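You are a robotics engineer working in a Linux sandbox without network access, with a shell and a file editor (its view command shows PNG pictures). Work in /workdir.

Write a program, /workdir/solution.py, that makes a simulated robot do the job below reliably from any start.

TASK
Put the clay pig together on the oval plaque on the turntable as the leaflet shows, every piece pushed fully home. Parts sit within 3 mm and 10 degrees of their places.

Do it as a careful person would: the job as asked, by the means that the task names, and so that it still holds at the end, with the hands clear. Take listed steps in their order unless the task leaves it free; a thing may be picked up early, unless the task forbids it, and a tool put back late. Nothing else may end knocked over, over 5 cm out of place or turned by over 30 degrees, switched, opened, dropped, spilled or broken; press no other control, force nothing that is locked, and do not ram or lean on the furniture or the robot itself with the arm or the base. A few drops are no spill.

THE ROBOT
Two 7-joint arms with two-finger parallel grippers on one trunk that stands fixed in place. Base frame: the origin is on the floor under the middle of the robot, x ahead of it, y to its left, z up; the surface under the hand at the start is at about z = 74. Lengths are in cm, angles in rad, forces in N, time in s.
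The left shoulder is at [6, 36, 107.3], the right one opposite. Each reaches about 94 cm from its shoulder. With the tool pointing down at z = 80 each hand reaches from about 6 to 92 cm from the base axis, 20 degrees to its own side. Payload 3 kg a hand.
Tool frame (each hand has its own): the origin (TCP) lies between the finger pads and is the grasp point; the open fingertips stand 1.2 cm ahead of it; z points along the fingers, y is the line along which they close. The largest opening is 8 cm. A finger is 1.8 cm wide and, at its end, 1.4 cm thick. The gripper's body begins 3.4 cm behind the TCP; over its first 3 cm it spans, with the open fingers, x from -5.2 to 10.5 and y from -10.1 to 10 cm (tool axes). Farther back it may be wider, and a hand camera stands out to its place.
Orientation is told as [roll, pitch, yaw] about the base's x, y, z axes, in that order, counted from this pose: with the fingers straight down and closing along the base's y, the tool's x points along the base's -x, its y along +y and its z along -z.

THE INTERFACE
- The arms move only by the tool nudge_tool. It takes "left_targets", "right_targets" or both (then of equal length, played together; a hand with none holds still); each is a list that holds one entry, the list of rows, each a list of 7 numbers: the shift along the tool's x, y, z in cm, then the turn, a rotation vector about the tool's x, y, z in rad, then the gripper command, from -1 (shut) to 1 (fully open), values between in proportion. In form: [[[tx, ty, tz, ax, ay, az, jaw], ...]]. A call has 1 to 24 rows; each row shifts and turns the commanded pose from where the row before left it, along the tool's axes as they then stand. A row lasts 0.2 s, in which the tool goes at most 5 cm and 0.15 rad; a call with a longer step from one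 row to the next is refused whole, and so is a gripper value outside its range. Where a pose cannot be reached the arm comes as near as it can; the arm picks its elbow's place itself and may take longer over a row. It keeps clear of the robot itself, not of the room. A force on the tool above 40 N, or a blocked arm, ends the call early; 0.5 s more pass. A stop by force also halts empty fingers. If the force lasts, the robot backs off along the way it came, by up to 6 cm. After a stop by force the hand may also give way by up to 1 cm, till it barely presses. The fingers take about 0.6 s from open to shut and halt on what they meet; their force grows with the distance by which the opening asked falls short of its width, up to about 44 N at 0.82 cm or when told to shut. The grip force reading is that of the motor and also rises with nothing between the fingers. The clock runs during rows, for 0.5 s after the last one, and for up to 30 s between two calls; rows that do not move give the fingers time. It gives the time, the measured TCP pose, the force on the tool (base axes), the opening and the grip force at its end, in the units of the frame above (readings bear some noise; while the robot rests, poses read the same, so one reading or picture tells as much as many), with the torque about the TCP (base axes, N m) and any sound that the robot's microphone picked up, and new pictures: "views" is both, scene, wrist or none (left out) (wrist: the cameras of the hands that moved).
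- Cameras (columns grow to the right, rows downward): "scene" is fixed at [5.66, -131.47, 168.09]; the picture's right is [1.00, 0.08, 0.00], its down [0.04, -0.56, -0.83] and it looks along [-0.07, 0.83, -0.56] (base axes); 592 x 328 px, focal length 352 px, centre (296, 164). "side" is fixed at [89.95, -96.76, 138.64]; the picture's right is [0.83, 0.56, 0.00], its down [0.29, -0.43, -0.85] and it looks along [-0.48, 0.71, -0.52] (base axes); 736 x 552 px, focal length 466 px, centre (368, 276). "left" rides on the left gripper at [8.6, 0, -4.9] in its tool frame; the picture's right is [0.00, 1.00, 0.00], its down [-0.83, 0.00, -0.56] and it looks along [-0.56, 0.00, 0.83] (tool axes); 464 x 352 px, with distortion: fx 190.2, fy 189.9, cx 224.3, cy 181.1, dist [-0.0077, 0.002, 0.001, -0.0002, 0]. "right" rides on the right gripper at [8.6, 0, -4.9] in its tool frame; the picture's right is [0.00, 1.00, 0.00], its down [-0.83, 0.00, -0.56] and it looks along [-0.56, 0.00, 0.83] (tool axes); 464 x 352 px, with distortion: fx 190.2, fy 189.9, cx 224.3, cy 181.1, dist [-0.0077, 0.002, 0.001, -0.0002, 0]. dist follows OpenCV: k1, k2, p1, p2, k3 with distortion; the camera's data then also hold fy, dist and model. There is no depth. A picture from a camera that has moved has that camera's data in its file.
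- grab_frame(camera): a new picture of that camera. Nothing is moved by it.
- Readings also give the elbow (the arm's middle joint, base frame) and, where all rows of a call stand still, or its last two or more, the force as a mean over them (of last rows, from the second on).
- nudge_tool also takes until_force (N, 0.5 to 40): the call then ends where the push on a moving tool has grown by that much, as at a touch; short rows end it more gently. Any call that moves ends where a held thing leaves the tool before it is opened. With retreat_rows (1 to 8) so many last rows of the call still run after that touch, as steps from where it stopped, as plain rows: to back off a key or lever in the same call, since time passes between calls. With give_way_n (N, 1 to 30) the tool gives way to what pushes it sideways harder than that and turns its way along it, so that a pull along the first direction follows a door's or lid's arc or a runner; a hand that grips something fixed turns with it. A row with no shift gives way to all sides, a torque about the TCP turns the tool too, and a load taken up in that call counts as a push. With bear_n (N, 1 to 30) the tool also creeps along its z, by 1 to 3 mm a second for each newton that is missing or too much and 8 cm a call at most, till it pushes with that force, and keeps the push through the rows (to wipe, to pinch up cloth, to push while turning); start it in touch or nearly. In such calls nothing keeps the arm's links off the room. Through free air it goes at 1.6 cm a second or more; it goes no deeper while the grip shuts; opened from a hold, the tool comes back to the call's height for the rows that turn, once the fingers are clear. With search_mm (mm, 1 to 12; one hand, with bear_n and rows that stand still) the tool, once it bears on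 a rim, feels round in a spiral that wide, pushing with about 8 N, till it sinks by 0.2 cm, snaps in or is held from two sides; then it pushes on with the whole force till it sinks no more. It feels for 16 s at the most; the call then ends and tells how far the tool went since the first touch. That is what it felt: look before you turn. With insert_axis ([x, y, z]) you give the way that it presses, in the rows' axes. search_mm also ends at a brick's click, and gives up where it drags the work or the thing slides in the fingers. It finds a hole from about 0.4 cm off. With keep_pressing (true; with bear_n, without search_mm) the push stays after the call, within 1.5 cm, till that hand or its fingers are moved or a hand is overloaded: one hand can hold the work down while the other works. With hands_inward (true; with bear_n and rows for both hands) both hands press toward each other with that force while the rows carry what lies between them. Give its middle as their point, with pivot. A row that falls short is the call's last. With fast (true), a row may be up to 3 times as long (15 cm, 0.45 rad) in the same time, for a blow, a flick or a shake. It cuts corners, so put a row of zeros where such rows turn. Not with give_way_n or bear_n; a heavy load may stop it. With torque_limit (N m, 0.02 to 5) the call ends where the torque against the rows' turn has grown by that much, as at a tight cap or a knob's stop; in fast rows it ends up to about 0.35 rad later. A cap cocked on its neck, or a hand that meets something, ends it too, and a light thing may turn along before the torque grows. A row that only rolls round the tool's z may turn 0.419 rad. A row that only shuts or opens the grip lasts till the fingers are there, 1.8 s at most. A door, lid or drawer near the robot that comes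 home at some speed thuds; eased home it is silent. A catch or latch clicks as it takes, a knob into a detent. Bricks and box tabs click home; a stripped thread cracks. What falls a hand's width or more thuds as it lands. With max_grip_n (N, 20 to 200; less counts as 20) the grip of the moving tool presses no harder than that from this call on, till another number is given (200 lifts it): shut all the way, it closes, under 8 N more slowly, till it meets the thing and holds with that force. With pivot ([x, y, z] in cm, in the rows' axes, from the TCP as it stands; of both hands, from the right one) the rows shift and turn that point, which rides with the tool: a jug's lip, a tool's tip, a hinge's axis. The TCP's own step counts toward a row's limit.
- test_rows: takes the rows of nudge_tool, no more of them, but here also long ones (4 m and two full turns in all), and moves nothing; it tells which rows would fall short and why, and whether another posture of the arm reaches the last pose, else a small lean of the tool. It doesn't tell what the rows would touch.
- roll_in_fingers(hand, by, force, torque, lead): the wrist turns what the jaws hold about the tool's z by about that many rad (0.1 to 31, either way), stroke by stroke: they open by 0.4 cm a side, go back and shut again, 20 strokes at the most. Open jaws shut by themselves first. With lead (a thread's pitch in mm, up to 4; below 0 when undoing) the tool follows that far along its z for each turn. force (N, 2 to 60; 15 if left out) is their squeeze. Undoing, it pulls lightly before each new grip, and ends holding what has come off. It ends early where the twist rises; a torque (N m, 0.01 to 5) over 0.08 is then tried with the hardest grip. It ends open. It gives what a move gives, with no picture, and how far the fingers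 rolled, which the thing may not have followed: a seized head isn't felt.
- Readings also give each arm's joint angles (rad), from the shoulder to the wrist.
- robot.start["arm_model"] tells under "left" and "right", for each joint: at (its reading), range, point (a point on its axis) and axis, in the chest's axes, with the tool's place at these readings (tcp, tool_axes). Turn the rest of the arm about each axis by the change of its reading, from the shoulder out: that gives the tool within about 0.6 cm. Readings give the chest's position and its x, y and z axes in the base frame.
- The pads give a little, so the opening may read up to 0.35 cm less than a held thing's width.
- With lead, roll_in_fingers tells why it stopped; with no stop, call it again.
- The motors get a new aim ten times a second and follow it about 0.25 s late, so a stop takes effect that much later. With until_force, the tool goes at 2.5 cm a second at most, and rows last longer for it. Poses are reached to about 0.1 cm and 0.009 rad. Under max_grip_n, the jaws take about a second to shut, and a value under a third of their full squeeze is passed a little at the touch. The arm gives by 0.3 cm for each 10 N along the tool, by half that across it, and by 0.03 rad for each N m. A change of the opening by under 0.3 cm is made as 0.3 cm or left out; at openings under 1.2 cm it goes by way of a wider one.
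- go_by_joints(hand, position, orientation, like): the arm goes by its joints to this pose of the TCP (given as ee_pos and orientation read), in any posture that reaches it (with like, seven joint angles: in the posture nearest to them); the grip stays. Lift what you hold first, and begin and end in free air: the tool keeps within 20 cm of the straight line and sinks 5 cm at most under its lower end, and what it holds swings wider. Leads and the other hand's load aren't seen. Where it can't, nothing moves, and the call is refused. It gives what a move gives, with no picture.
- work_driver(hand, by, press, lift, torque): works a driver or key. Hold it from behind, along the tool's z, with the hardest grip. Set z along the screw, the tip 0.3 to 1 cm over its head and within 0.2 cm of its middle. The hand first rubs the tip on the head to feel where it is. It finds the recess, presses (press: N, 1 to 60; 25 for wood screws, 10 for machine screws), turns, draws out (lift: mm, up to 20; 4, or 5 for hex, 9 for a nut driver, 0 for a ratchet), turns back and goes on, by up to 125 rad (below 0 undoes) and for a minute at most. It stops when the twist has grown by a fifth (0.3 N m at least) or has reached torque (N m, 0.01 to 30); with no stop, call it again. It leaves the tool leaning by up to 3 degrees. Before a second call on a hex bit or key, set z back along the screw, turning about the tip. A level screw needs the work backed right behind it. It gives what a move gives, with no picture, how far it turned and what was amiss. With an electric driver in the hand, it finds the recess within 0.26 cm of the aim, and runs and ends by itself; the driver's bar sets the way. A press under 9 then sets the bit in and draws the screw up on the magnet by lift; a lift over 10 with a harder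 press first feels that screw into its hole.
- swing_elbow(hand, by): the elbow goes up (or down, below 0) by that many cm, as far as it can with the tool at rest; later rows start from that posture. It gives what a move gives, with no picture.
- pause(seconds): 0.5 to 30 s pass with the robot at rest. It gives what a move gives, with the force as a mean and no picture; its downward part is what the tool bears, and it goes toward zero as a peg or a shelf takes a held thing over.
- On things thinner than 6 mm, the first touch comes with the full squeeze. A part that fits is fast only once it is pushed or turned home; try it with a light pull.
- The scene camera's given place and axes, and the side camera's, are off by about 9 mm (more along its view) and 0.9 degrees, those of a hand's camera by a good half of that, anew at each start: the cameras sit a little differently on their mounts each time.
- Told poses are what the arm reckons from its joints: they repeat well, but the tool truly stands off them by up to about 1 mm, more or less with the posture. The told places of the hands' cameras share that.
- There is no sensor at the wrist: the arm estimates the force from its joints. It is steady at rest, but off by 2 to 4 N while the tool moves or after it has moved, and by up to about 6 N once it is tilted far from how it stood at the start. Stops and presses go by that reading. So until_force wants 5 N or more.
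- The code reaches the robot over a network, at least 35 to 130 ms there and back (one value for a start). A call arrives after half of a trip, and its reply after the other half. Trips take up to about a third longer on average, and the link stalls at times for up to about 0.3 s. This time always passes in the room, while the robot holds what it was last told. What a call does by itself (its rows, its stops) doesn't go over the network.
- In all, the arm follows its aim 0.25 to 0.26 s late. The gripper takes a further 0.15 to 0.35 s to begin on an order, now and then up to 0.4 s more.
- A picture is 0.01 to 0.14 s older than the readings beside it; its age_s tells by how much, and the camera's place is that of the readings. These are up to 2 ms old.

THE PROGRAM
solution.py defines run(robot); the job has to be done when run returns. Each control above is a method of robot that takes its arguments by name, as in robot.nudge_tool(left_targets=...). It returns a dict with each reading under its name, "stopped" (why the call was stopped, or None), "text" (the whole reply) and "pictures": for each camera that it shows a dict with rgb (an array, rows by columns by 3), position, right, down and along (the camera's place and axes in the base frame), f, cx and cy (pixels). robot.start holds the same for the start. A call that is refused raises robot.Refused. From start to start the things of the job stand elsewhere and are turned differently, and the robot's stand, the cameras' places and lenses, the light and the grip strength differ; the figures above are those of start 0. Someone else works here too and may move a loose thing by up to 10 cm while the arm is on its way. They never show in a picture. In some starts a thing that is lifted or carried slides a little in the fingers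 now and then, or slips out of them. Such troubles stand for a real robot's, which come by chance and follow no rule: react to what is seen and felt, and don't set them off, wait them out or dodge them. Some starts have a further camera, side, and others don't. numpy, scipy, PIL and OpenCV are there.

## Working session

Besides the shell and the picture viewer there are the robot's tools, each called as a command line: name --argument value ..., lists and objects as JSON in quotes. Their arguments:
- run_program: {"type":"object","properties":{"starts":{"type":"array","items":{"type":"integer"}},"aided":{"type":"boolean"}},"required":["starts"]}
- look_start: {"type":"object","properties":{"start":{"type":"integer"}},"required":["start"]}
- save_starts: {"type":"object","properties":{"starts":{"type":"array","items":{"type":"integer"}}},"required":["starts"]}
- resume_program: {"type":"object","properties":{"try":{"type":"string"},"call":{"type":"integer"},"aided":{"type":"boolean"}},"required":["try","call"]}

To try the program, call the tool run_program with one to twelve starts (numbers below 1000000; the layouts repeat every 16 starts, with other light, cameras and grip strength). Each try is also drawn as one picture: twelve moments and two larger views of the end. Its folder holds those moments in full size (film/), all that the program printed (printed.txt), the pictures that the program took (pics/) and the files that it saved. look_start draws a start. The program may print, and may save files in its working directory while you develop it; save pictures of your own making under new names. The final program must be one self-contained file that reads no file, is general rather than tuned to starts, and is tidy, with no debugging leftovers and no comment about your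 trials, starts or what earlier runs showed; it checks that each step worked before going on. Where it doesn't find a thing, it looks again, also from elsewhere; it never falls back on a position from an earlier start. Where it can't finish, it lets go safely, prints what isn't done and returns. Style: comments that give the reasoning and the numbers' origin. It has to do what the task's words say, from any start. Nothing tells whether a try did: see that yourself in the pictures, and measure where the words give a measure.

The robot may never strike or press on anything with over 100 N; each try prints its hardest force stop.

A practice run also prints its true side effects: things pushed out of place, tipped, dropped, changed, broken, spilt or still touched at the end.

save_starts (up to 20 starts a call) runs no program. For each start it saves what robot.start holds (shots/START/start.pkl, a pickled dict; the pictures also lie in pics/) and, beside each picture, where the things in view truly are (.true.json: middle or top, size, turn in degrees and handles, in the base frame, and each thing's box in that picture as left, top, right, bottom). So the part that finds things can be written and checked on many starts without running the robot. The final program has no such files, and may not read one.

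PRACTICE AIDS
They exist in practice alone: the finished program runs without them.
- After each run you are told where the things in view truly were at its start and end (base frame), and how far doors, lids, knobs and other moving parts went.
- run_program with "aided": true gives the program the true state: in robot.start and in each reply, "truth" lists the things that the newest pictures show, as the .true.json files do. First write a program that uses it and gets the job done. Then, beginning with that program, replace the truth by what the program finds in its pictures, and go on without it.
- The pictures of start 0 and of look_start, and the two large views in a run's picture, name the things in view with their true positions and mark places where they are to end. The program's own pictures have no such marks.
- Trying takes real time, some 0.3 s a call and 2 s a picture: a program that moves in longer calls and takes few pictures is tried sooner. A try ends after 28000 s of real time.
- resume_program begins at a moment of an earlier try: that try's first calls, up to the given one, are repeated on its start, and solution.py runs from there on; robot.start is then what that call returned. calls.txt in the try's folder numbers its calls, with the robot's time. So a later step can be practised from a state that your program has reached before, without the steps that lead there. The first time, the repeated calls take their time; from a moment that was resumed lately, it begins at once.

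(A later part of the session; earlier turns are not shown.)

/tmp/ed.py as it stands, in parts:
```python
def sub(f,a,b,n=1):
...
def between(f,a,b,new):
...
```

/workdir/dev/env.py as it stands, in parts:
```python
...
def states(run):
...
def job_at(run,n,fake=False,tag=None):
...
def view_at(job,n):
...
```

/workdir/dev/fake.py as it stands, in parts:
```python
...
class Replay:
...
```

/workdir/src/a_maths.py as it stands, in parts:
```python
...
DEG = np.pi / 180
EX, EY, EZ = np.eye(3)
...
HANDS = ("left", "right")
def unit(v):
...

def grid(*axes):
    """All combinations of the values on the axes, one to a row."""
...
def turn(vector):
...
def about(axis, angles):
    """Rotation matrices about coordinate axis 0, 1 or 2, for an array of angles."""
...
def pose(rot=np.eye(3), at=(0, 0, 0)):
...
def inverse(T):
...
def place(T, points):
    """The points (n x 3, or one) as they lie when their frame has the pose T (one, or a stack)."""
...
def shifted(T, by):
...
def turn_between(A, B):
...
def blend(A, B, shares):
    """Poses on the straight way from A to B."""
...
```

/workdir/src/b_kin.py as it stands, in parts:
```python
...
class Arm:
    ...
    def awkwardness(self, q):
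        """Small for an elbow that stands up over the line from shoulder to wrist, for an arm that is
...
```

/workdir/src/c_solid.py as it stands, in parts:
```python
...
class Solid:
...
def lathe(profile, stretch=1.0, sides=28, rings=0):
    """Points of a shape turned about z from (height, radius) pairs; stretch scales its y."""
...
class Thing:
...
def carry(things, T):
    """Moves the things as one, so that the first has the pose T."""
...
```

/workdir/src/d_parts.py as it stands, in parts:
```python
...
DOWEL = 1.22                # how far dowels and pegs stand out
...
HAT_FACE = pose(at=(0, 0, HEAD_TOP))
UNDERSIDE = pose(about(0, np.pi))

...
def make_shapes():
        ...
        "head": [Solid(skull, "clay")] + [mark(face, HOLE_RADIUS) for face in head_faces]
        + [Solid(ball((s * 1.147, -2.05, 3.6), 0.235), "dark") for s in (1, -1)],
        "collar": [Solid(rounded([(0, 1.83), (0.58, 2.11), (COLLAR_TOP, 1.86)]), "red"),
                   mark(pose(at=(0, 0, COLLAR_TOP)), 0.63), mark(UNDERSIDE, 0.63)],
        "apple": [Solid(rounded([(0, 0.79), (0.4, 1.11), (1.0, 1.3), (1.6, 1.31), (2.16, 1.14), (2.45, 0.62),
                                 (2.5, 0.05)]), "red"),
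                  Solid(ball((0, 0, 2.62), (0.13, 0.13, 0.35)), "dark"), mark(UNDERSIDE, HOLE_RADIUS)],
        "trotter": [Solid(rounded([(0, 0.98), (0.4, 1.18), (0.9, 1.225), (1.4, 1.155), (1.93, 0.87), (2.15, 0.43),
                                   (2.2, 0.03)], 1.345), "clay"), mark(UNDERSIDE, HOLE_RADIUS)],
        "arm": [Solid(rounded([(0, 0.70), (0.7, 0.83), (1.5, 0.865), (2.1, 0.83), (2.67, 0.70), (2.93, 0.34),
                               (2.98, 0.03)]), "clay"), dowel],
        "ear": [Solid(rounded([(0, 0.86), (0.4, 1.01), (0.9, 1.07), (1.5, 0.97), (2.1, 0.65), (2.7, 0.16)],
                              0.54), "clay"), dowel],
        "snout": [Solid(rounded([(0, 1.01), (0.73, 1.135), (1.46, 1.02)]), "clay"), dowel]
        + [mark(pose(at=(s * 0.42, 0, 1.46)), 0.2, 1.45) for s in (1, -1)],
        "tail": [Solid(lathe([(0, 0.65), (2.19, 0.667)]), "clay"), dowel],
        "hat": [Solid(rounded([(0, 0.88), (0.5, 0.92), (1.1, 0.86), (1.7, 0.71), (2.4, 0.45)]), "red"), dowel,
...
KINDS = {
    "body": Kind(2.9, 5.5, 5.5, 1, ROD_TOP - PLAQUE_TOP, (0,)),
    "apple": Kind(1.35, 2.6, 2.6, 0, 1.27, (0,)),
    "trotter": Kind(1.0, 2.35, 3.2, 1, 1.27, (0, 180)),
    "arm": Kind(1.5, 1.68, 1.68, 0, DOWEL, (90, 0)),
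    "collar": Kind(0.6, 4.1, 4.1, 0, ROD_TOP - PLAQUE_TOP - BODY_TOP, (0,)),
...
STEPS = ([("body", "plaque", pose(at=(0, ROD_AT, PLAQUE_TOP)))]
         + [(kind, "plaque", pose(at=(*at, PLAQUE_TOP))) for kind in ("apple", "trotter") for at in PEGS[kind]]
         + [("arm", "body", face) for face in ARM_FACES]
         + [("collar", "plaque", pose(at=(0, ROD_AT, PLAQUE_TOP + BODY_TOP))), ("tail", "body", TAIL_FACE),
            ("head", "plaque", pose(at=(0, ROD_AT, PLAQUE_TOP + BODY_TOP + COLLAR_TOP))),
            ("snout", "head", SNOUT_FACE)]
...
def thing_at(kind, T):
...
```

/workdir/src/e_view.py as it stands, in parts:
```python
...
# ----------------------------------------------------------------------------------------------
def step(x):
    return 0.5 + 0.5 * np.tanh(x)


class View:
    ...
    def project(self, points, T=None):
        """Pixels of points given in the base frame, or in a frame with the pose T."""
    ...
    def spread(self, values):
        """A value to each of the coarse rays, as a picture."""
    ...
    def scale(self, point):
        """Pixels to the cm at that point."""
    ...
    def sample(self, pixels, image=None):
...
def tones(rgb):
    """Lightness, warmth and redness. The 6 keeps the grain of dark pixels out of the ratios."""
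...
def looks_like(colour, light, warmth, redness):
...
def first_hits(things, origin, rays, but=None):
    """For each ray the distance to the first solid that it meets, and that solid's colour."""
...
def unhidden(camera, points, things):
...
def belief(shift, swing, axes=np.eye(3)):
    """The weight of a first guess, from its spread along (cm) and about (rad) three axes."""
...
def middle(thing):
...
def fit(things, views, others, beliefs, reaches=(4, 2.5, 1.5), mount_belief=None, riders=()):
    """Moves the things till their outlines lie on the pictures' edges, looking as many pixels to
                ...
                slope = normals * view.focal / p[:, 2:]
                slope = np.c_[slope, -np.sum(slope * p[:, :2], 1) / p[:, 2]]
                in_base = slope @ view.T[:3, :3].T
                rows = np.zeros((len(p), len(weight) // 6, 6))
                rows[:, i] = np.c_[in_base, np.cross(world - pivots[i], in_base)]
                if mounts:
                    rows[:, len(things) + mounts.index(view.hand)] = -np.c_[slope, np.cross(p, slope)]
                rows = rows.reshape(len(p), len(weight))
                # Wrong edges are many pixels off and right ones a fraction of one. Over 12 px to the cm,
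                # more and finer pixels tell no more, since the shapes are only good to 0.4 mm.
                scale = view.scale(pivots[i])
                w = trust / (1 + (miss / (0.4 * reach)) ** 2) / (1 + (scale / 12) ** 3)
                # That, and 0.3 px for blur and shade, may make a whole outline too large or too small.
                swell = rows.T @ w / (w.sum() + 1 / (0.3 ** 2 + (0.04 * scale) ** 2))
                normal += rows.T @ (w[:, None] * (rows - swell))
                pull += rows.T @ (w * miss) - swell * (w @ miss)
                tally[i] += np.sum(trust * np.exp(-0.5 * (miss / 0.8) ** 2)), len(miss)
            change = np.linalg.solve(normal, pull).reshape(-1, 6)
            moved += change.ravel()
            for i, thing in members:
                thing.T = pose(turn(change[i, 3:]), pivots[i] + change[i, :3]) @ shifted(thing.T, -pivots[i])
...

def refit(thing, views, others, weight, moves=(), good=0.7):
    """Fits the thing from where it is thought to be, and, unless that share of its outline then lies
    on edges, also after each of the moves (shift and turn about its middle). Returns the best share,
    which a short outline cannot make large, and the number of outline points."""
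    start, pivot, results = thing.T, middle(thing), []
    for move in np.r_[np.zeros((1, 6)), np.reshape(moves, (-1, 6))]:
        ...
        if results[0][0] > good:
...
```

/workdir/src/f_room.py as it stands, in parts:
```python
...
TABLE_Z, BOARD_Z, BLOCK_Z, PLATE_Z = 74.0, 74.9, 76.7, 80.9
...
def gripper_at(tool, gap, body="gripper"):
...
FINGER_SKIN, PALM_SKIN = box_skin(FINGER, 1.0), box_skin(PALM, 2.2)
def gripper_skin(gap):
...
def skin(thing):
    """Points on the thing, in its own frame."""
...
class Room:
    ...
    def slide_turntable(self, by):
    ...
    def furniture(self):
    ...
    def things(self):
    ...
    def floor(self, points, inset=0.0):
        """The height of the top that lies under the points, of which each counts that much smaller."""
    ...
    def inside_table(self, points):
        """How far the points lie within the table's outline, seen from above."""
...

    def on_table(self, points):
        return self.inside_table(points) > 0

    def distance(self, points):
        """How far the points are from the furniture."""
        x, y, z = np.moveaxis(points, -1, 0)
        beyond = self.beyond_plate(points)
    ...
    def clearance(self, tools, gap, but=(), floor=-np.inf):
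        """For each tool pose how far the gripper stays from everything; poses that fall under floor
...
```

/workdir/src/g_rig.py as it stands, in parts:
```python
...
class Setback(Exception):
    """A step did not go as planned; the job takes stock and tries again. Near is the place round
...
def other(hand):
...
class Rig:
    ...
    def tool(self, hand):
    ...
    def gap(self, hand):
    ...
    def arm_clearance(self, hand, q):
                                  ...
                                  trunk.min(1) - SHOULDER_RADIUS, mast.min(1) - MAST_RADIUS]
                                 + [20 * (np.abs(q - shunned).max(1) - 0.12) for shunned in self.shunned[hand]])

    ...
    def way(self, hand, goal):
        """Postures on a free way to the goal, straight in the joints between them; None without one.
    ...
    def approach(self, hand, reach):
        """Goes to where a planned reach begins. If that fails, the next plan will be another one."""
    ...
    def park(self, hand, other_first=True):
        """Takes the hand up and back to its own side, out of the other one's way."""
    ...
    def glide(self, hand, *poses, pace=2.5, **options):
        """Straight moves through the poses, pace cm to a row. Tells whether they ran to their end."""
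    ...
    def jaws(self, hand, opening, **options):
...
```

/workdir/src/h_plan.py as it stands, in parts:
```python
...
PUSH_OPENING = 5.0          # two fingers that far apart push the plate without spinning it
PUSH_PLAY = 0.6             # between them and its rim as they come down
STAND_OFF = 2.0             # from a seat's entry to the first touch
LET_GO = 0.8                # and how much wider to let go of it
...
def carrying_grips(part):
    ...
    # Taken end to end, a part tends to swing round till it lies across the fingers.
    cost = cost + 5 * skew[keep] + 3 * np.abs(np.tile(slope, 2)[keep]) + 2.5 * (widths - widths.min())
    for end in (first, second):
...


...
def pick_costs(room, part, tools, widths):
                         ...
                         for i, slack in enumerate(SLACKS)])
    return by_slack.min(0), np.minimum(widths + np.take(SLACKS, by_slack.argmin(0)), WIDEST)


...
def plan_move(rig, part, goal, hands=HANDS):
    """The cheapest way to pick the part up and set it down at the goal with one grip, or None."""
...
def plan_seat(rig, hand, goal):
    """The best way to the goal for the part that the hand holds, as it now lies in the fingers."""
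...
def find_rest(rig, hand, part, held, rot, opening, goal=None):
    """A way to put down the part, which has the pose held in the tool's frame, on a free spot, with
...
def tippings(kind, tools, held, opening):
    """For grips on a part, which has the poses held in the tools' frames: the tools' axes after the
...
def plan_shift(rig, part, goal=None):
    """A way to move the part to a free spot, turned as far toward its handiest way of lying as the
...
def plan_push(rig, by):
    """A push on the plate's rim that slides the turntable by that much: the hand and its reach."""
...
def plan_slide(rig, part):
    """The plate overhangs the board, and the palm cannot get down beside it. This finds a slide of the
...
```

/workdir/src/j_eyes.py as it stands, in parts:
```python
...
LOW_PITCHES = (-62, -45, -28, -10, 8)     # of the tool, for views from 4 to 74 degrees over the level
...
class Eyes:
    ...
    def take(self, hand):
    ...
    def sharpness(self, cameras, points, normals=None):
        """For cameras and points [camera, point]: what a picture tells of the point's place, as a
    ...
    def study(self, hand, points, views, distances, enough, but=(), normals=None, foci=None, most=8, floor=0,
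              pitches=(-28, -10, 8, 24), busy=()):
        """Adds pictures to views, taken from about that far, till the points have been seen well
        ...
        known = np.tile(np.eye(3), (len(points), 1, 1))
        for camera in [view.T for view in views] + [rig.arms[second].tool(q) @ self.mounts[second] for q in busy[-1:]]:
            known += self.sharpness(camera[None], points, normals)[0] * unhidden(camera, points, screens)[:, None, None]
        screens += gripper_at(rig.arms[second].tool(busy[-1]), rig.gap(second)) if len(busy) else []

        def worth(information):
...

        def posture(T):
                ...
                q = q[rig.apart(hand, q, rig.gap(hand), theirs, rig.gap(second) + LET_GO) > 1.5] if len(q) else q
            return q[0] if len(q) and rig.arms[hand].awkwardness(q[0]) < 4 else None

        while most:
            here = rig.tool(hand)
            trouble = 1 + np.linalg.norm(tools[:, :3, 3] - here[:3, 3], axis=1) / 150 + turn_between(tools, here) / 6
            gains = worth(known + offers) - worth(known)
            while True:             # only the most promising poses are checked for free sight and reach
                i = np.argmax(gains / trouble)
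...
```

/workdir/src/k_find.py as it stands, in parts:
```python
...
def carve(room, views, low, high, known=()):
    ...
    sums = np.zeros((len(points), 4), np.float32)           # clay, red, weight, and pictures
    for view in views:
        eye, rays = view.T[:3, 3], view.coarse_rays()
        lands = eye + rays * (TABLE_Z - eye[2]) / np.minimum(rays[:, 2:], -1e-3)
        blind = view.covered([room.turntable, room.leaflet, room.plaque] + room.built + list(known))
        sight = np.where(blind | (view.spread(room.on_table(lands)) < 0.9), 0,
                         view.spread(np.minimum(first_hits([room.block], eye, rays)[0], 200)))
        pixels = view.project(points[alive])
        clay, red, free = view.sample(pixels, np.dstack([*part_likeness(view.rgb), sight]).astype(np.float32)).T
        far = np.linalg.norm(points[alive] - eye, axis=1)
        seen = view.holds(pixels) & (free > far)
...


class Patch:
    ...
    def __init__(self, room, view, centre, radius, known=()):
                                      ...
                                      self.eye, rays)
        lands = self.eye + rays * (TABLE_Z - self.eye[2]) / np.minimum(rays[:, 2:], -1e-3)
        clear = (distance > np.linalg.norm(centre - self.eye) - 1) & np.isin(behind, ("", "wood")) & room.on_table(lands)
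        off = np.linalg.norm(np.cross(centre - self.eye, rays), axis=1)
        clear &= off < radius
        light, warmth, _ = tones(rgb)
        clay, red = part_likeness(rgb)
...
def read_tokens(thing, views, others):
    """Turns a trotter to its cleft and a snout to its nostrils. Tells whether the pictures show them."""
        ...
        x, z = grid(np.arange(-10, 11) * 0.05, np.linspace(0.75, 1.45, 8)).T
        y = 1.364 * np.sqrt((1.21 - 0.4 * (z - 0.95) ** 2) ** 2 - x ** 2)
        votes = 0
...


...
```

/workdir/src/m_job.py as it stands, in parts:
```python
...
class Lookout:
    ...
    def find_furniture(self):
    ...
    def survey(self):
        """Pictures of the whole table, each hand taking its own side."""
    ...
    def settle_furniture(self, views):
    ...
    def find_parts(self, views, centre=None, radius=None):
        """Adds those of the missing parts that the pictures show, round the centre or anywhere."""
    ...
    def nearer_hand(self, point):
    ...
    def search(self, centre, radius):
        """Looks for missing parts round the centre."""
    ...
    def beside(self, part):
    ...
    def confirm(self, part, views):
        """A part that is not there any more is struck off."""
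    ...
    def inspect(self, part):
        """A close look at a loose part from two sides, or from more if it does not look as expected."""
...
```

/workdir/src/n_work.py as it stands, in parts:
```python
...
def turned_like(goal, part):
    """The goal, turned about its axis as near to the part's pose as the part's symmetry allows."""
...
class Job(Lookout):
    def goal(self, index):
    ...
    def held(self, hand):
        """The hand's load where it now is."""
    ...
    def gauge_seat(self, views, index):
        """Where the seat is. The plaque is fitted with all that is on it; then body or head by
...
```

```bash
cd /workdir && git init -q . 2>/dev/null; printf 'runs/\nshots/\npics/\nv/\n__pycache__/\nstart0/\n*.pkl\nlog.txt\n' > .gitignore; git add -A >/dev/null 2>&1; git -c user.name=a -c user.email=a@b commit -qm wip; cat > /tmp/e2.py <<'E'
exec(open('/workdir/dev/ed.py').read())
sub('src/g_rig.py','(np.abs(q - shunned).max(1) - 0.12)','(np.abs(q - shunned).max(1) - 0.25)')
f='src/j_eyes.py'
sub(f,'''        for camera in [view.T for view in views] + [rig.arms[second].tool(q) @ self.mounts[second] for q in busy[-1:]]:
            known += self.sharpness(camera[None], points, normals)[0] * unhidden(camera, points, screens)[:, None, None]
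        screens += gripper_at(rig.arms[second].tool(busy[-1]), rig.gap(second)) if len(busy) else []
''','''        for view in views:
            known += self.sharpness(view.T[None], points, normals)[0] * unhidden(view.T, points, screens)[:, None, None]
        if len(busy):
            # The other hand's camera sees what that hand works on, so this one should look across its sight.
            worker = rig.arms[second].tool(busy[-1])
            rays = unit(points - (worker @ self.mounts[second])[:3, 3])
            known += FINEST ** 2 * (np.eye(3) - rays[..., None] * rays[..., None, :])
            screens += gripper_at(worker, rig.gap(second))
''')
sub(f,'''rig.arms[hand].awkwardness(q[0]) < 4 else None''','''rig.arms[hand].awkwardness(q[0]) < 3 else None''')
sub(f,'''            here = rig.tool(hand)
            trouble = 1 + np.linalg.norm(tools[:, :3, 3] - here[:3, 3], axis=1) / 150 + turn_between(tools, here) / 6
''','''            here = rig.tool(hand)
            trouble = np.linalg.norm(tools[:, :3, 3] - here[:3, 3], axis=1) / 150 + turn_between(tools, here) / 6
            trouble = 1 + trouble * (0.25 if len(busy) else 1)
''')
sub('src/e_view.py','''def step(x):''','''FINEST = 12.0               # px to the cm; finer pixels tell no more, since the shapes are only good to 0.4 mm


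def step(x):''')
sub('src/e_view.py','''                # Wrong edges are many pixels off and right ones a fraction of one. Over 12 px to the cm,
                # more and finer pixels tell no more, since the shapes are only good to 0.4 mm.
''','''                # Wrong edges are many pixels off and right ones a fraction of one.
''')
sub('src/e_view.py','(scale / 12) ** 3','(scale / FINEST) ** 3')
sub('src/e_view.py','''                # That, and 0.3 px for blur and shade, may make''','''                # The shapes' 0.4 mm, and 0.3 px for blur and shade, may make''')
between('src/e_view.py','def refit(',None,'''def refit(thing, views, others, weight, moves=(), good=0.7, riders=()):
    """Fits the thing from where it is thought to be, and, unless that share of its outline then lies
    on edges, also after each of the moves (shift and turn about its middle). Returns the best share,
    which a short outline cannot make large, and the number of outline points."""
    start, pivot, results = thing.T, middle(thing), []
    for move in np.r_[np.zeros((1, 6)), np.reshape(moves, (-1, 6))]:
        carry([thing, *riders], pose(turn(move[3:]), pivot + move[:3]) @ shifted(start, -pivot))
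        found, count = fit([thing], views, others, [weight], (5, 2.5, 1.5), riders=riders)[0]
        results.append((found / (count + 10) - 0.04 * move.any(), count, thing.T))
        if results[0][0] > good:
            break
    share, count, best = max(results, key=lambda result: result[0])
    carry([thing, *riders], best)
    return share, count


def colour_votes(thing, views, others, table):
    """A test that needs no edges. Of the pixels well inside the thing in which something of another
    colour would show without it (a hole, a peg, the table), how many show it and how many do not."""
    solid, votes = thing.solids[0], np.zeros(2)
    core = Thing("", [Solid(solid.middle + (solid.points - solid.middle) * 0.75, solid.colour)], thing.T)
    for view in views:
        rim, eye = view.project(core.solids[0].points, thing.T), view.T[:3, 3]
        stride = max(1.0, view.scale(middle(thing)) / FINEST)
        pixels = grid(*[np.arange(max(a, 3), min(b, size - 4), stride) for a, b, size in zip(rim.min(0), rim.max(0), view.size)])
        if not len(pixels):
            continue
        rays = view.rays(pixels)
        far, behind = first_hits(view.screens + list(others), eye, rays)
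        inside = (first_hits([core], eye, rays)[0] < far) & (first_hits([thing], eye, rays)[1] == solid.colour)
        behind[(behind == "") & table(eye, rays)] = "wood"
        pale = np.isin(behind, ("clay", "cream", "white"))
        telling = inside & (np.isin(behind, ("wood", "dark", "red")) if solid.colour == "clay" else pale)
        if telling.any():
            light, *tint = tones(view.sample(pixels))
            like = looks_like(solid.colour, light, *tint)
            like *= np.where(behind == "dark", step((light - np.median(light[inside]) + 0.4) / 0.1), 1)
            votes += like[telling].sum(), (1 - like[telling]).sum()
    return votes


''')
f='src/f_room.py'
sub(f,'''    def on_table(self, points):
        return self.inside_table(points) > 0
''','''    def on_table(self, points):
        return self.inside_table(points) > 0

    def meets_table(self, eye, rays):
        return self.on_table(eye + rays * (TABLE_Z - eye[2]) / np.minimum(rays[:, 2:], -1e-3))
''')
f='src/k_find.py'
sub(f,'''        lands = eye + rays * (TABLE_Z - eye[2]) / np.minimum(rays[:, 2:], -1e-3)
        blind''','''        blind''')
sub(f,'view.spread(room.on_table(lands))','view.spread(room.meets_table(eye, rays))')
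sub(f,'''        lands = self.eye + rays * (TABLE_Z - self.eye[2]) / np.minimum(rays[:, 2:], -1e-3)
        clear = (distance > np.linalg.norm(centre - self.eye) - 1) & np.isin(behind, ("", "wood")) & room.on_table(lands)
''','''        clear = (distance > np.linalg.norm(centre - self.eye) - 1) & np.isin(behind, ("", "wood"))
''')
sub(f,'''        clear &= off < radius
''','''        clear &= (off < radius) & room.meets_table(self.eye, rays)
''')
sub(f,'y = 1.364 * np.sqrt((1.21 - 0.4','y = TROTTER_STRETCH * np.sqrt((1.225 - 0.4')
sub('src/d_parts.py','(2.2, 0.03)], 1.345)','(2.2, 0.03)], TROTTER_STRETCH)')
sub('src/d_parts.py','UNDERSIDE = ','TROTTER_STRETCH = 1.345     # its length over its width\nUNDERSIDE = ')
f='src/h_plan.py'
sub(f,'''    return by_slack.min(0), np.minimum(''','''    # As they close, the fingers must not catch on the edge of the board or the block, which are loose.
    for column, width in enumerate(widths):
        tips = gripper_skin(width)[:2 * len(FINGER_SKIN)]
        by_slack[:, room.distance(place(tools[:, column], tips[tips[:, 2] > 0])).min(1) < 0.05, column] = np.inf
    return by_slack.min(0), np.minimum(''')
sub(f,'cost + 5 * skew[keep]','cost + 12 * skew[keep]')
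E
python3 /tmp/e2.py; cat > /tmp/t.py <<'E'
exec(open('/workdir/dev/env.py').read())
# colour votes: before the seat (empty) and after release
for run in sys.argv[1:]:
    S=states(run);rp=Replay(run)
    for n,tag,st in S:
        if tag!='let_go': continue
        j=job_at(run,n,tag='let_go');i=len(j.room.built);hand=[h for h in HANDS if j.rig.load[h]][0]
        part=thing_at(STEPS[i][0],turned_like(j.goal(i),j.held(hand)))
        after=[m for m in range(n+1,min(n+6,len(rp.calls))) if rp.calls[m][0]=='grab_frame'][:2]
        V=[view_at(j,m) for m in after];a=[colour_votes(part,[v],j.beside(part),j.room.meets_table).round() for v in V]
        g=[s for s in S if s[0]<n and s[1]=='advance'][-1][0];g=[s for s in S if s[0]>=g and s[1]=='gauge'][0][0]
        j=job_at(run,g,tag='gauge');V=[view_at(j,m) for m in (g+1,g+2) if rp.calls[m][0]=='grab_frame'];j.gauge_seat(V,i);part.T=turned_like(j.goal(i),j.held(hand))
        b=[colour_votes(part,[v],j.beside(part)+[j.held(hand)],j.room.meets_table).round() for v in V]
        print(run[-6:],n,part.kind,'after',*a,'empty',*b)
E
export OPENBLAS_NUM_THREADS=1; python3 /tmp/t.py 017_start6 017_start2 017_start3 017_start9
```

```text
start6 89 body after [20.  0.] [233.   1.] empty [0. 0.] [ 18. 214.]
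start6 128 apple after [424.   1.] [111.   0.] empty [  1. 420.] [ 0. 94.]
start6 303 trotter after [79.  0.] [50.  0.] empty [12. 65.] [ 1. 43.]
start6 361 trotter after [75.  0.] [33.  0.] empty [14. 64.] [10. 27.]
start6 404 arm after [0. 0.] [63.  2.] empty [ 9. 39.] [ 9. 57.]
start6 476 arm after [0. 0.] [24.  0.] empty [ 3. 21.] [ 4. 23.]
start6 515 collar after [667.  12.] [25.  0.] empty [  1. 679.] [ 0. 21.]
start6 584 tail after [0. 0.] [0. 0.] empty [ 1. 11.] [3. 4.]
start6 620 head after [932.   3.] [146.  12.] empty [ 14. 643.] [ 10. 149.]
start6 659 snout after [48.  0.] [3. 2.] empty [ 6. 46.] [5. 0.]
start6 712 ear after [0. 0.] [0. 0.] empty [0. 0.] [0. 0.]
start6 768 ear after [0. 0.] [22.  0.] empty [0. 0.] [ 6. 20.]
start6 803 hat after [236.   0.] [23.  0.] empty [  0. 219.] [ 0. 21.]
start2 70 body after [2. 2.] [231.   1.] empty [0. 0.] [ 19. 211.]
start2 108 apple after [421.   1.] [279.   1.] empty [  7. 407.] [  0. 279.]
start2 204 trotter after [77.  0.] [29.  0.] empty [ 9. 68.] [ 8. 20.]
start2 346 trotter after [78.  0.] [47.  0.] empty [ 9. 68.] [ 3. 41.]
start2 399 arm after [0. 0.] [160.   1.] empty [ 4. 41.] [  3. 157.]
start2 494 arm after [0. 0.] [25.  2.] empty [ 1. 48.] [ 6. 27.]
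start2 534 collar after [675.   2.] [20.  0.] empty [  1. 683.] [ 0. 20.]
start2 604 tail after [0. 0.] [0. 0.] empty [ 2. 17.] [1. 7.]
start2 638 head after [803.   3.] [84. 12.] empty [  4. 669.] [11. 90.]
start2 713 snout after [0. 0.] [15.  4.] empty [0. 0.] [4. 3.]
start3 81 body after [55.  1.] [411.   3.] empty [0. 0.] [ 49. 370.]
start3 122 apple after [432.   1.] [342.   1.] empty [  3. 435.] [  0. 339.]
start3 173 trotter after [74.  0.] [28.  0.] empty [ 7. 68.] [12. 17.]
start3 263 trotter after [57.  0.] [26.  0.] empty [0. 0.] [ 2. 21.]
start3 310 arm after [0. 0.] [0. 0.] empty [12. 46.] [10.  8.]
start3 364 arm after [0. 0.] [18.  0.] empty [ 2. 41.] [ 5. 16.]
start3 399 collar after [680.   6.] [24.  0.] empty [  1. 694.] [ 0. 24.]
start9 69 body after [13.  2.] [233.   1.] empty [0. 0.] [ 26. 208.]
start9 127 apple after [424.   0.] [0. 0.] empty [  2. 426.] [0. 0.]
start9 179 trotter after [80.  0.] [29.  0.] empty [ 8. 73.] [14. 15.]
start9 423 trotter after [82.  0.] [47.  0.] empty [ 5. 76.] [ 4. 40.]
start9 498 arm after [46.  0.] [0. 0.] empty [ 3. 45.] [13. 26.]
start9 551 arm after [41.  0.] [20.  0.] empty [ 6. 26.] [ 4. 20.]
start9 584 collar after [678.   2.] [32.  0.] empty [  1. 682.] [ 0. 32.]
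start9 737 tail after [0. 0.] [0. 0.] empty [0. 0.] [0. 0.]bash: git: command not found
```

```bash
cd /workdir && rm -f .gitignore; mkdir -p bak && cp -r src bak/src1 && cat > src/n_work.py <<'E'
# ----------------------------------------------------------------------------------------------
# Handling the parts
# ----------------------------------------------------------------------------------------------
TOUCH = 8                   # N: twice what the force reading may be off while the tool moves
STEADY_MOUNTS = belief(0.08, 0.003)     # what is left after calibration: the arms' own 1 mm
ON_THE_PLATE = belief((0.5, 0.5, 0.002), (0.0005, 0.0005, 0.05))
SLIDES = [(x, 0, z, 0, a * DEG, 0) for x, z, a in ((0, 0.5, 0), (0.5, 0, 0), (-0.5, 0, 0), (0, -0.5, 0),
                                                   (0, 0, 20), (0, 0, -20))]
HOME = 0.06                 # a part that stands off its seat by less needs no further push
SAG = 7 * DEG               # of a part whose dowel sits sideways in its hole, which is 0.6 mm wider
TRIES = 30                  # moves and looks that one step may take


def roll_of(T):
    return np.arctan2(T[1, 0] - T[0, 1], T[0, 0] + T[1, 1])


def turned_like(goal, part):
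    """The goal, turned about its axis as near to the part's pose as the part's symmetry allows."""
    roll, turns = roll_of(inverse(goal) @ part.T), KINDS[part.kind].turns
    return goal @ pose(about(2, np.round(roll * turns / (2 * np.pi)) * 2 * np.pi / turns if turns else roll))


def is_upright(goal):
    return goal[2, 2] > 0.98


class Job(Lookout):
    def __init__(self, rig):
        super().__init__(rig)
        self.seated = {}            # the part on each finished step's seat
        self.inspected = []         # the loose parts that have been looked at closely
        self.lost_near = None       # where a part has to be looked for
        self.pig_moved = False
        self.regrip = False         # the held part has to be put down and taken anew
        self.slid_for = None        # the step for which the turntable has been slid aside

    def host(self, index):
        return next(thing for thing in [self.room.plaque] + self.room.built if thing.kind == STEPS[index][1])

    def goal(self, index):
        return self.host(index).T @ STEPS[index][2]

    def holder(self):
        return next((hand for hand in HANDS if self.rig.load[hand]), None)

    def held(self, hand):
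        """The hand's load where it now is."""
        load = self.rig.load[hand]
        return thing_at(load.kind, self.rig.tool(hand) @ load.T)

    def loads(self):
        return [self.held(hand) for hand in HANDS if self.rig.load[hand]]

    # Picking up and putting down

    def fetch(self, plan):
        """Picks a loose part up, and finds how it lies in the fingers."""
        rig, hand, part, reach = self.rig, plan.hand, plan.part, plan.pick
        rig.park(other(hand))
        rig.jaws(hand, reach.opening)
        rig.approach(hand, reach)
        grip, seen = inverse(part.T) @ reach.T, part.T
        self.confirm(part, [self.eyes.take(hand)])
        if np.linalg.norm(middle(part) - place(seen, part.solids[0].middle)) > 0.3:
            self.inspected = [thing for thing in self.inspected if thing is not part]
            raise Setback(f"the {part.kind} has moved a little")
        part.T = seen
        landed = rig.glide(hand, reach.T, pace=1, until_force=TOUCH)
        if landed:
            rig.jaws(hand, 0)
        self.room.loose.remove(part)
        if not landed or abs(rig.gap(hand) + 0.1 - plan.width) > 0.4:
            rig.jaws(hand, reach.opening)
            rig.glide(hand, reach.entry)
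            raise Setback(f"the grip on the {part.kind} failed", middle(part))
        # The fingers draw it to the middle between them, but leave it where it was along them.
        rig.load[hand] = thing_at(part.kind, inverse(rig.tool(hand)) @ part.T)
        rig.load[hand].T[1, 3] = inverse(grip)[1, 3]
        rig.glide(hand, reach.entry, pace=1.5)
        self.gauge_load(hand, [self.eyes.take(hand)], 0.1)

    def still_holds(self, hand):
        if self.rig.gap(hand) < 0.5:
            part, self.rig.load[hand] = self.held(hand), None
            raise Setback(f"the {part.kind} slipped out", middle(part))

    def gauge_load(self, hand, views, doubt):
        """Finds how the part lies in the fingers. Doubt scales how far it may be off from what is known;
        it is free to be far off only where that explains the pictures clearly better: then it has slid."""
        self.still_holds(hand)
        rig, part, slid = self.rig, self.held(hand), self.held(hand)
        axes, others = rig.tool(hand)[:3, :3], self.beside(part)
        share, _ = refit(part, views, others, belief((0.06, 0.03, 0.06), (0.015, 0.02, 0.03), axes) / doubt ** 2)
        if share < 0.65 and refit(slid, views, others, belief((0.15, 0.03, 0.15), (0.03, 0.1, 0.06), axes),
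                                  SLIDES @ np.kron(np.eye(2), axes).T)[0] > max(share + 0.15, 0.55):
            part = slid
        if doubt >= 1 and part.kind in ("trotter", "snout") and read_tokens(part, views, others):
            refit(part, views, others, belief(0.03, (0.01, 0.01, 0.1), part.T[:3, :3]))
        rig.load[hand].T = inverse(rig.tool(hand)) @ part.T

    def release(self, hand, away):
        """Opens the fingers, wider where there is room, and draws the hand back to that pose."""
        rig = self.rig
        room = self.room.clearance(blend(rig.tool(hand), away, np.linspace(0, 1, 5)), rig.gap(hand) + 2 * LET_GO)
        rig.jaws(hand, rig.gap(hand) + LET_GO * (2 if room.min() > 0.3 else 1))
        rig.load[hand], self.regrip = None, False
        rig.glide(hand, away, pace=1.5)

    def lay_down(self, hand, reach=None):
        """Puts the held part down on a free spot, and returns where."""
        rig, load = self.rig, self.rig.load[hand]
        if not reach:
            rot = tippings(load.kind, rig.tool(hand)[None], load.T[None], rig.gap(hand) + LET_GO)[0][0]
            reach = find_rest(rig, hand, self.held(hand), load.T, rot, rig.gap(hand) + LET_GO)
        if not reach:
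            raise Setback(f"there is no place for the {load.kind}")
        rig.approach(hand, reach)
        self.gauge_load(hand, [self.eyes.take(hand)], 0.1)
        part = self.held(hand)
        lowest = min(place(part.T, skin(part))[:, 2].min(), place(rig.tool(hand), gripper_skin(reach.opening))[:, 2].min())
        rig.glide(hand, shifted(rig.aim[hand], (self.room.floor(middle(part)) - lowest) * EZ), pace=1, until_force=TOUCH)
        spot = middle(self.held(hand))
        self.release(hand, reach.entry)
        return spot

    # Seating

    def gauge_seat(self, views, index):
        """Where the seat is. The plaque lies loose on a plate that spins, so it is fitted anew each time,
        with all that is on it; then body or head by itself, which has 3 degrees of play on the rod."""
        room, host, others = self.room, self.host(index), self.room.furniture() + self.loads()
        fit([room.plaque], views, others, [ON_THE_PLATE], (8, 4, 2), STEADY_MOUNTS, room.built)
        # Plaque, body and head fit nearly as well when turned; the apple and the rod stand out by colour.
        marks = [Thing("rod", room.plaque.solids[1:2], room.plaque.T)] if not room.built else room.built[1:2]
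        for thing in marks:
            yes, no = colour_votes(thing, views, others + [t for t in room.things() if t is not thing], room.meets_table)
            if no > max(1.5 * yes, 40):
                self.pig_moved = True
                raise Setback("the pig is not where it was")
        if host is room.plaque:
            return self.goal(index)
        seen = thing_at(host.kind, host.T)
        fit([seen], views, others + [thing for thing in room.things() if thing is not host],
            [belief(0.05, (0.01, 0.01, 0.03))], (3, 1.5))
        host.T = host.T @ pose(about(2, roll_of(inverse(host.T) @ seen.T)))
        return seen.T @ STEPS[index][2]

    def gauge(self, hand, index, watchers, doubt=0.4):
        """The cameras measure the held part against its seat. Returns the seat, turned as the part is
        where that makes no difference, and the part's pose in its frame."""
        self.still_holds(hand)
        views = [self.eyes.take(watcher) for watcher in watchers]
        goal = self.gauge_seat(views, index)
        self.gauge_load(hand, views, doubt)
        goal = turned_like(goal, self.held(hand))
        return goal, inverse(goal) @ self.held(hand).T

    def line_up(self, hand, index, watchers, goal, off, target):
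        """Brings the held part to the target pose, in its seat's frame. The arm stops up to 1 mm off its
        aim, so the aim moves by what is missing; of the last 2 mm only by most, as the joints stick and slip."""
        rig = self.rig
        for _ in range(4):
            share = 0.7 if np.linalg.norm((off - target)[:3, 3]) < 0.2 else 1
            rig.glide(hand, goal @ blend(off, target, [share])[0] @ inverse(goal @ off) @ rig.aim[hand], pace=0.6,
                      until_force=TOUCH)
            goal, off = self.gauge(hand, index, watchers)
            if np.linalg.norm((off - target)[:2, 3]) < 0.085 and turn_between(off, target) < 3 * DEG:
                break
        return goal, off

    def slide_on(self, hand, index, watchers, goal, off, height):
        """Moves the held part along its seat's axis to that height, and measures again."""
        rig = self.rig
        rig.glide(hand, shifted(rig.aim[hand], (height - off[2, 3]) * goal[:3, 2]), pace=0.5, until_force=TOUCH)
        return self.gauge(hand, index, watchers)

    def push_home(self, hand, index, watchers, goal, off):
        """Pushes till the part is home or gets no further. From the side, the pig gives way to less force
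        than the arm can feel, so there it goes by short steps and only the pictures tell."""
        stride = 10 if is_upright(goal) else 0.45
        height = KINDS[STEPS[index][0]].stroke - min(stride, 0.7)
        for _ in range(6):
            before = off[2, 3]
            goal, off = self.slide_on(hand, index, watchers, goal, off, height)
            if off[2, 3] < HOME or before - off[2, 3] < min(0.35 * (before - height), 0.5):
                break
            height = max(off[2, 3] - stride, -HOME)
        return goal, off

    def seat(self, hand, index, reach):
        """Puts the held part on its seat while the other hand looks on from the side."""
        rig, kind, views = self.rig, STEPS[index][0], []
        stroke = KINDS[kind].stroke
        rig.approach(hand, reach)
        self.still_holds(hand)
        points = place(self.goal(index), lathe([(0.3, 0.6), (stroke + 0.3, 0.6), (stroke + 1.5, 0.8)], sides=4))
        self.eyes.study(other(hand), points, views, np.array([16, 20, 24, 29]) + stroke / 2, 17, most=1,
                        pitches=LOW_PITCHES, busy=reach.run[:-1])
        watchers = [hand] + [other(hand)] * len(views)
        goal, off = self.gauge(hand, index, watchers, 1)
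        if turn_between(off, np.eye(4)) > 12 * DEG or np.linalg.norm(off[:2, 3]) > 0.8:
            raise Setback(f"the {kind} has shifted in the fingers")
        # A miss is most likely along the sight of the hand's own camera, so further tries begin that way.
        # They also lean by 1.5 degrees, which frees a part that binds on the rod.
        sight = unit((place(inverse(goal) @ rig.tool(hand), self.eyes.mounts[hand][:3, 3]) - off[:3, 3]) * (1, 1, 0))
        for aside in (0 * sight, 0 * sight, sight, -sight, np.cross(EZ, sight), np.cross(sight, EZ)):
            target = pose(turn(1.5 * DEG * np.cross(EZ, aside)), 0.17 * aside + (stroke + 0.4) * EZ)
            goal, off = self.push_home(hand, index, watchers, *self.line_up(hand, index, watchers, goal, off, target))
            if off[2, 3] < 0.25 and np.linalg.norm(off[:2, 3]) < 0.5:
                return self.let_go(hand, index, watchers)
            goal, off = self.slide_on(hand, index, watchers, goal, off, stroke + 0.8)
        self.regrip = True
        raise Setback(f"the {kind} does not go home")

    def let_go(self, hand, index, watchers):
        rig, goal = self.rig, turned_like(self.goal(index), self.held(hand))
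        part, pivot = thing_at(STEPS[index][0], goal), place(goal, -DOWEL / 2 * EZ)
        if not is_upright(goal):
            part.T = pose(turn(SAG * unit(np.cross(EZ, goal[:3, 2]))), pivot) @ shifted(goal, -pivot)
        self.release(hand, shifted(rig.aim[hand], (KINDS[part.kind].stroke + STAND_OFF) * goal[:3, 2]))
        self.seated[index] = part
        self.room.built.append(part)
        self.check(index, [self.eyes.take(watcher) for watcher in watchers], other(hand))

    def check(self, index, views, hand):
        """Makes sure that a part has stayed on its seat; if need be that hand looks at where it hides the hole."""
        part, goal = self.seated[index], self.goal(index)
        for looks in range(3):
            if looks:
                for each in (hand, other(hand)):
                    self.rig.park(each)
                more = []
                for each in (self.nearer_hand(middle(part) + 20 * goal[:3, 2]), *HANDS):
                    if not more:
                        self.rig.park(other(each))
                        self.eyes.study(each, goal[None, :3, 3] + 0.3 * goal[:3, 2], more, [13, 17, 22][looks - 1:], 14,
                                        [part], goal[None, :3, 2], most=1, pitches=LOW_PITCHES)
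                fit([self.room.plaque], more, self.room.furniture(), [ON_THE_PLATE], (4, 2), riders=self.room.built)
                views = views + more
            yes, no = colour_votes(part, views, self.beside(part), self.room.meets_table)
            if yes > max(10, 2.5 * no):
                return
        if no > max(yes, 12):
            self.room.built.remove(self.seated.pop(index))
            raise Setback(f"the {part.kind} is not on its seat", middle(part))

    # The turntable

    def view_pig(self, hand):
        views = []
        self.eyes.study(hand, place(self.room.plaque.T, lathe([(2, 7), (9, 3.5)], sides=6)), views, [24, 30], 14, most=3)
        return views

    def find_pig(self, hand):
        """Finds the turntable and the pig again after a push, in which the plate may have spun."""
        room, views = self.room, self.view_pig(hand)
        fit([room.turntable], views, [room.leaflet, room.plaque] + room.built, [belief((2, 2, 0.01), 0.001)], (12, 6, 3))
        for moves in ([(0, 0, 0, 0, 0, a * DEG) for a in range(10, 360, 10)],
                      grid([-1.2, 0, 1.2], [-1.2, 0, 1.2], [0], [0], [0], [0])):
            refit(room.plaque, views, room.furniture() + self.loads(), ON_THE_PLATE, moves, 0.6, room.built)
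        self.pig_moved = False

    def push_turntable(self, by):
        rig, room = self.rig, self.room
        hand, reach = plan_push(rig, by) or (None, None)
        if not reach:
            raise Setback("the turntable cannot be pushed")
        rig.park(other(hand))
        rig.jaws(hand, PUSH_OPENING)
        rig.approach(hand, reach)
        if rig.glide(hand, reach.T, pace=1, until_force=TOUCH):
            rig.glide(hand, shifted(reach.T, by + PUSH_PLAY * unit(by)), pace=0.4)
            room.slide_turntable(max((rig.tool(hand) - reach.T)[:3, 3] @ unit(by) - PUSH_PLAY, 0) * unit(by))
        back = shifted(rig.aim[hand], -PUSH_PLAY * unit(by))
        rig.glide(hand, back, shifted(back, 4 * EZ))
        self.pig_moved = True
        self.find_pig(hand)

    def make_room(self, index, parts):
        """None of the parts can go to the goal with one grip: moves one of them, or what is in the way."""
        rig, room = self.rig, self.room
        plan = next(filter(None, (plan_shift(rig, part, self.goal(index)) for part in parts)), None)
        if not plan:
            loose, room.loose = room.loose, parts[:1]
            hemmed_in, room.loose = plan_shift(rig, parts[0]), loose
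            if not hemmed_in:
                by = plan_slide(rig, parts[0])
                if by is None:
                    raise Setback(f"the {parts[0].kind} cannot be got at")
                self.slid_for = index
                return self.push_turntable(by)
            near = sorted(loose, key=lambda thing: np.linalg.norm(middle(thing) - middle(parts[0])))[1:4]
            plan = next(filter(None, (plan_shift(rig, thing) for thing in near)), None)
            if not plan:
                raise Setback(f"the {parts[0].kind} is hemmed in")
        self.fetch(plan)
        self.search(self.lay_down(plan.hand, plan.seat), 4)

    # The whole job

    def advance(self, index):
        """Does the next thing that the step needs; after the last step, index is None."""
        rig, room, hand = self.rig, self.room, self.holder()
        back = np.r_[room.centre - room.turntable.T[:2, 3], 0]
        if self.pig_moved:
            return self.find_pig(other(hand) if hand else HANDS[0])
        if self.lost_near is not None:
            near, self.lost_near = self.lost_near, None
            return self.search(near, 11)
        if hand:
            wanted = index is not None and rig.load[hand].kind == STEPS[index][0] and not self.regrip
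            reach = wanted and plan_seat(rig, hand, self.goal(index))
            return self.seat(hand, index, reach) if reach else self.search(self.lay_down(hand), 4)
        if index != self.slid_for and np.linalg.norm(back) > 2 and plan_push(rig, back):
            return self.push_turntable(back)
        if index is None:
            return self.look_over()
        parts = [part for part in room.loose if part.kind == STEPS[index][0]]
        if not parts:
            return self.find_parts(self.survey())
        for part in parts:
            if part not in self.inspected:
                self.inspect(part)
                self.inspected.append(part)
        plans = list(filter(None, (plan_move(rig, part, self.goal(index)) for part in parts)))
        if plans:
            return self.fetch(min(plans, key=lambda plan: plan.cost))
        self.make_room(index, parts)

    def look_over(self):
        """A last look at the whole pig from both sides. True if all is in its place."""
        views = []
        for hand in HANDS:
            self.rig.park(other(hand))
            views += self.view_pig(hand)
        fit([self.room.plaque], views, self.room.furniture(), [ON_THE_PLATE], (8, 4, 2), riders=self.room.built)
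        for index, part in list(self.seated.items()):
            yes, no = colour_votes(part, views, self.beside(part), self.room.meets_table)
            if no > max(yes, 12):
                self.check(index, views, HANDS[1])
        return True

    def undone(self):
        return [index for index in range(len(STEPS)) if index not in self.seated]

    def work(self):
        self.find_furniture()
        views = self.eyes.first + self.survey()
        self.settle_furniture(views)
        self.find_parts(views)
        tries = collections.Counter()
        while True:
            index = min(self.undone(), default=None)
            tries[index] += 1
            if tries[index] > TRIES:
                return
            try:
                if self.advance(index) is True:
                    return
            except Setback as setback:
                print(f"Step {len(self.seated) + 1}: {setback}.")
                self.lost_near = setback.near if setback.near is not None else self.lost_near

    def finish(self):
        """Puts down what is still held and takes the hands clear."""
        for _ in range(3):
            with contextlib.suppress(Setback):
                if self.holder():
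                    self.lay_down(self.holder())
                for hand in HANDS:
                    self.rig.jaws(hand, self.rig.gap(hand))
                    self.rig.park(hand)
                return


E
sed -i '1i import collections' src/a_maths.py; grep -n "args\[" src/*.py
```

```text
(no output)
```

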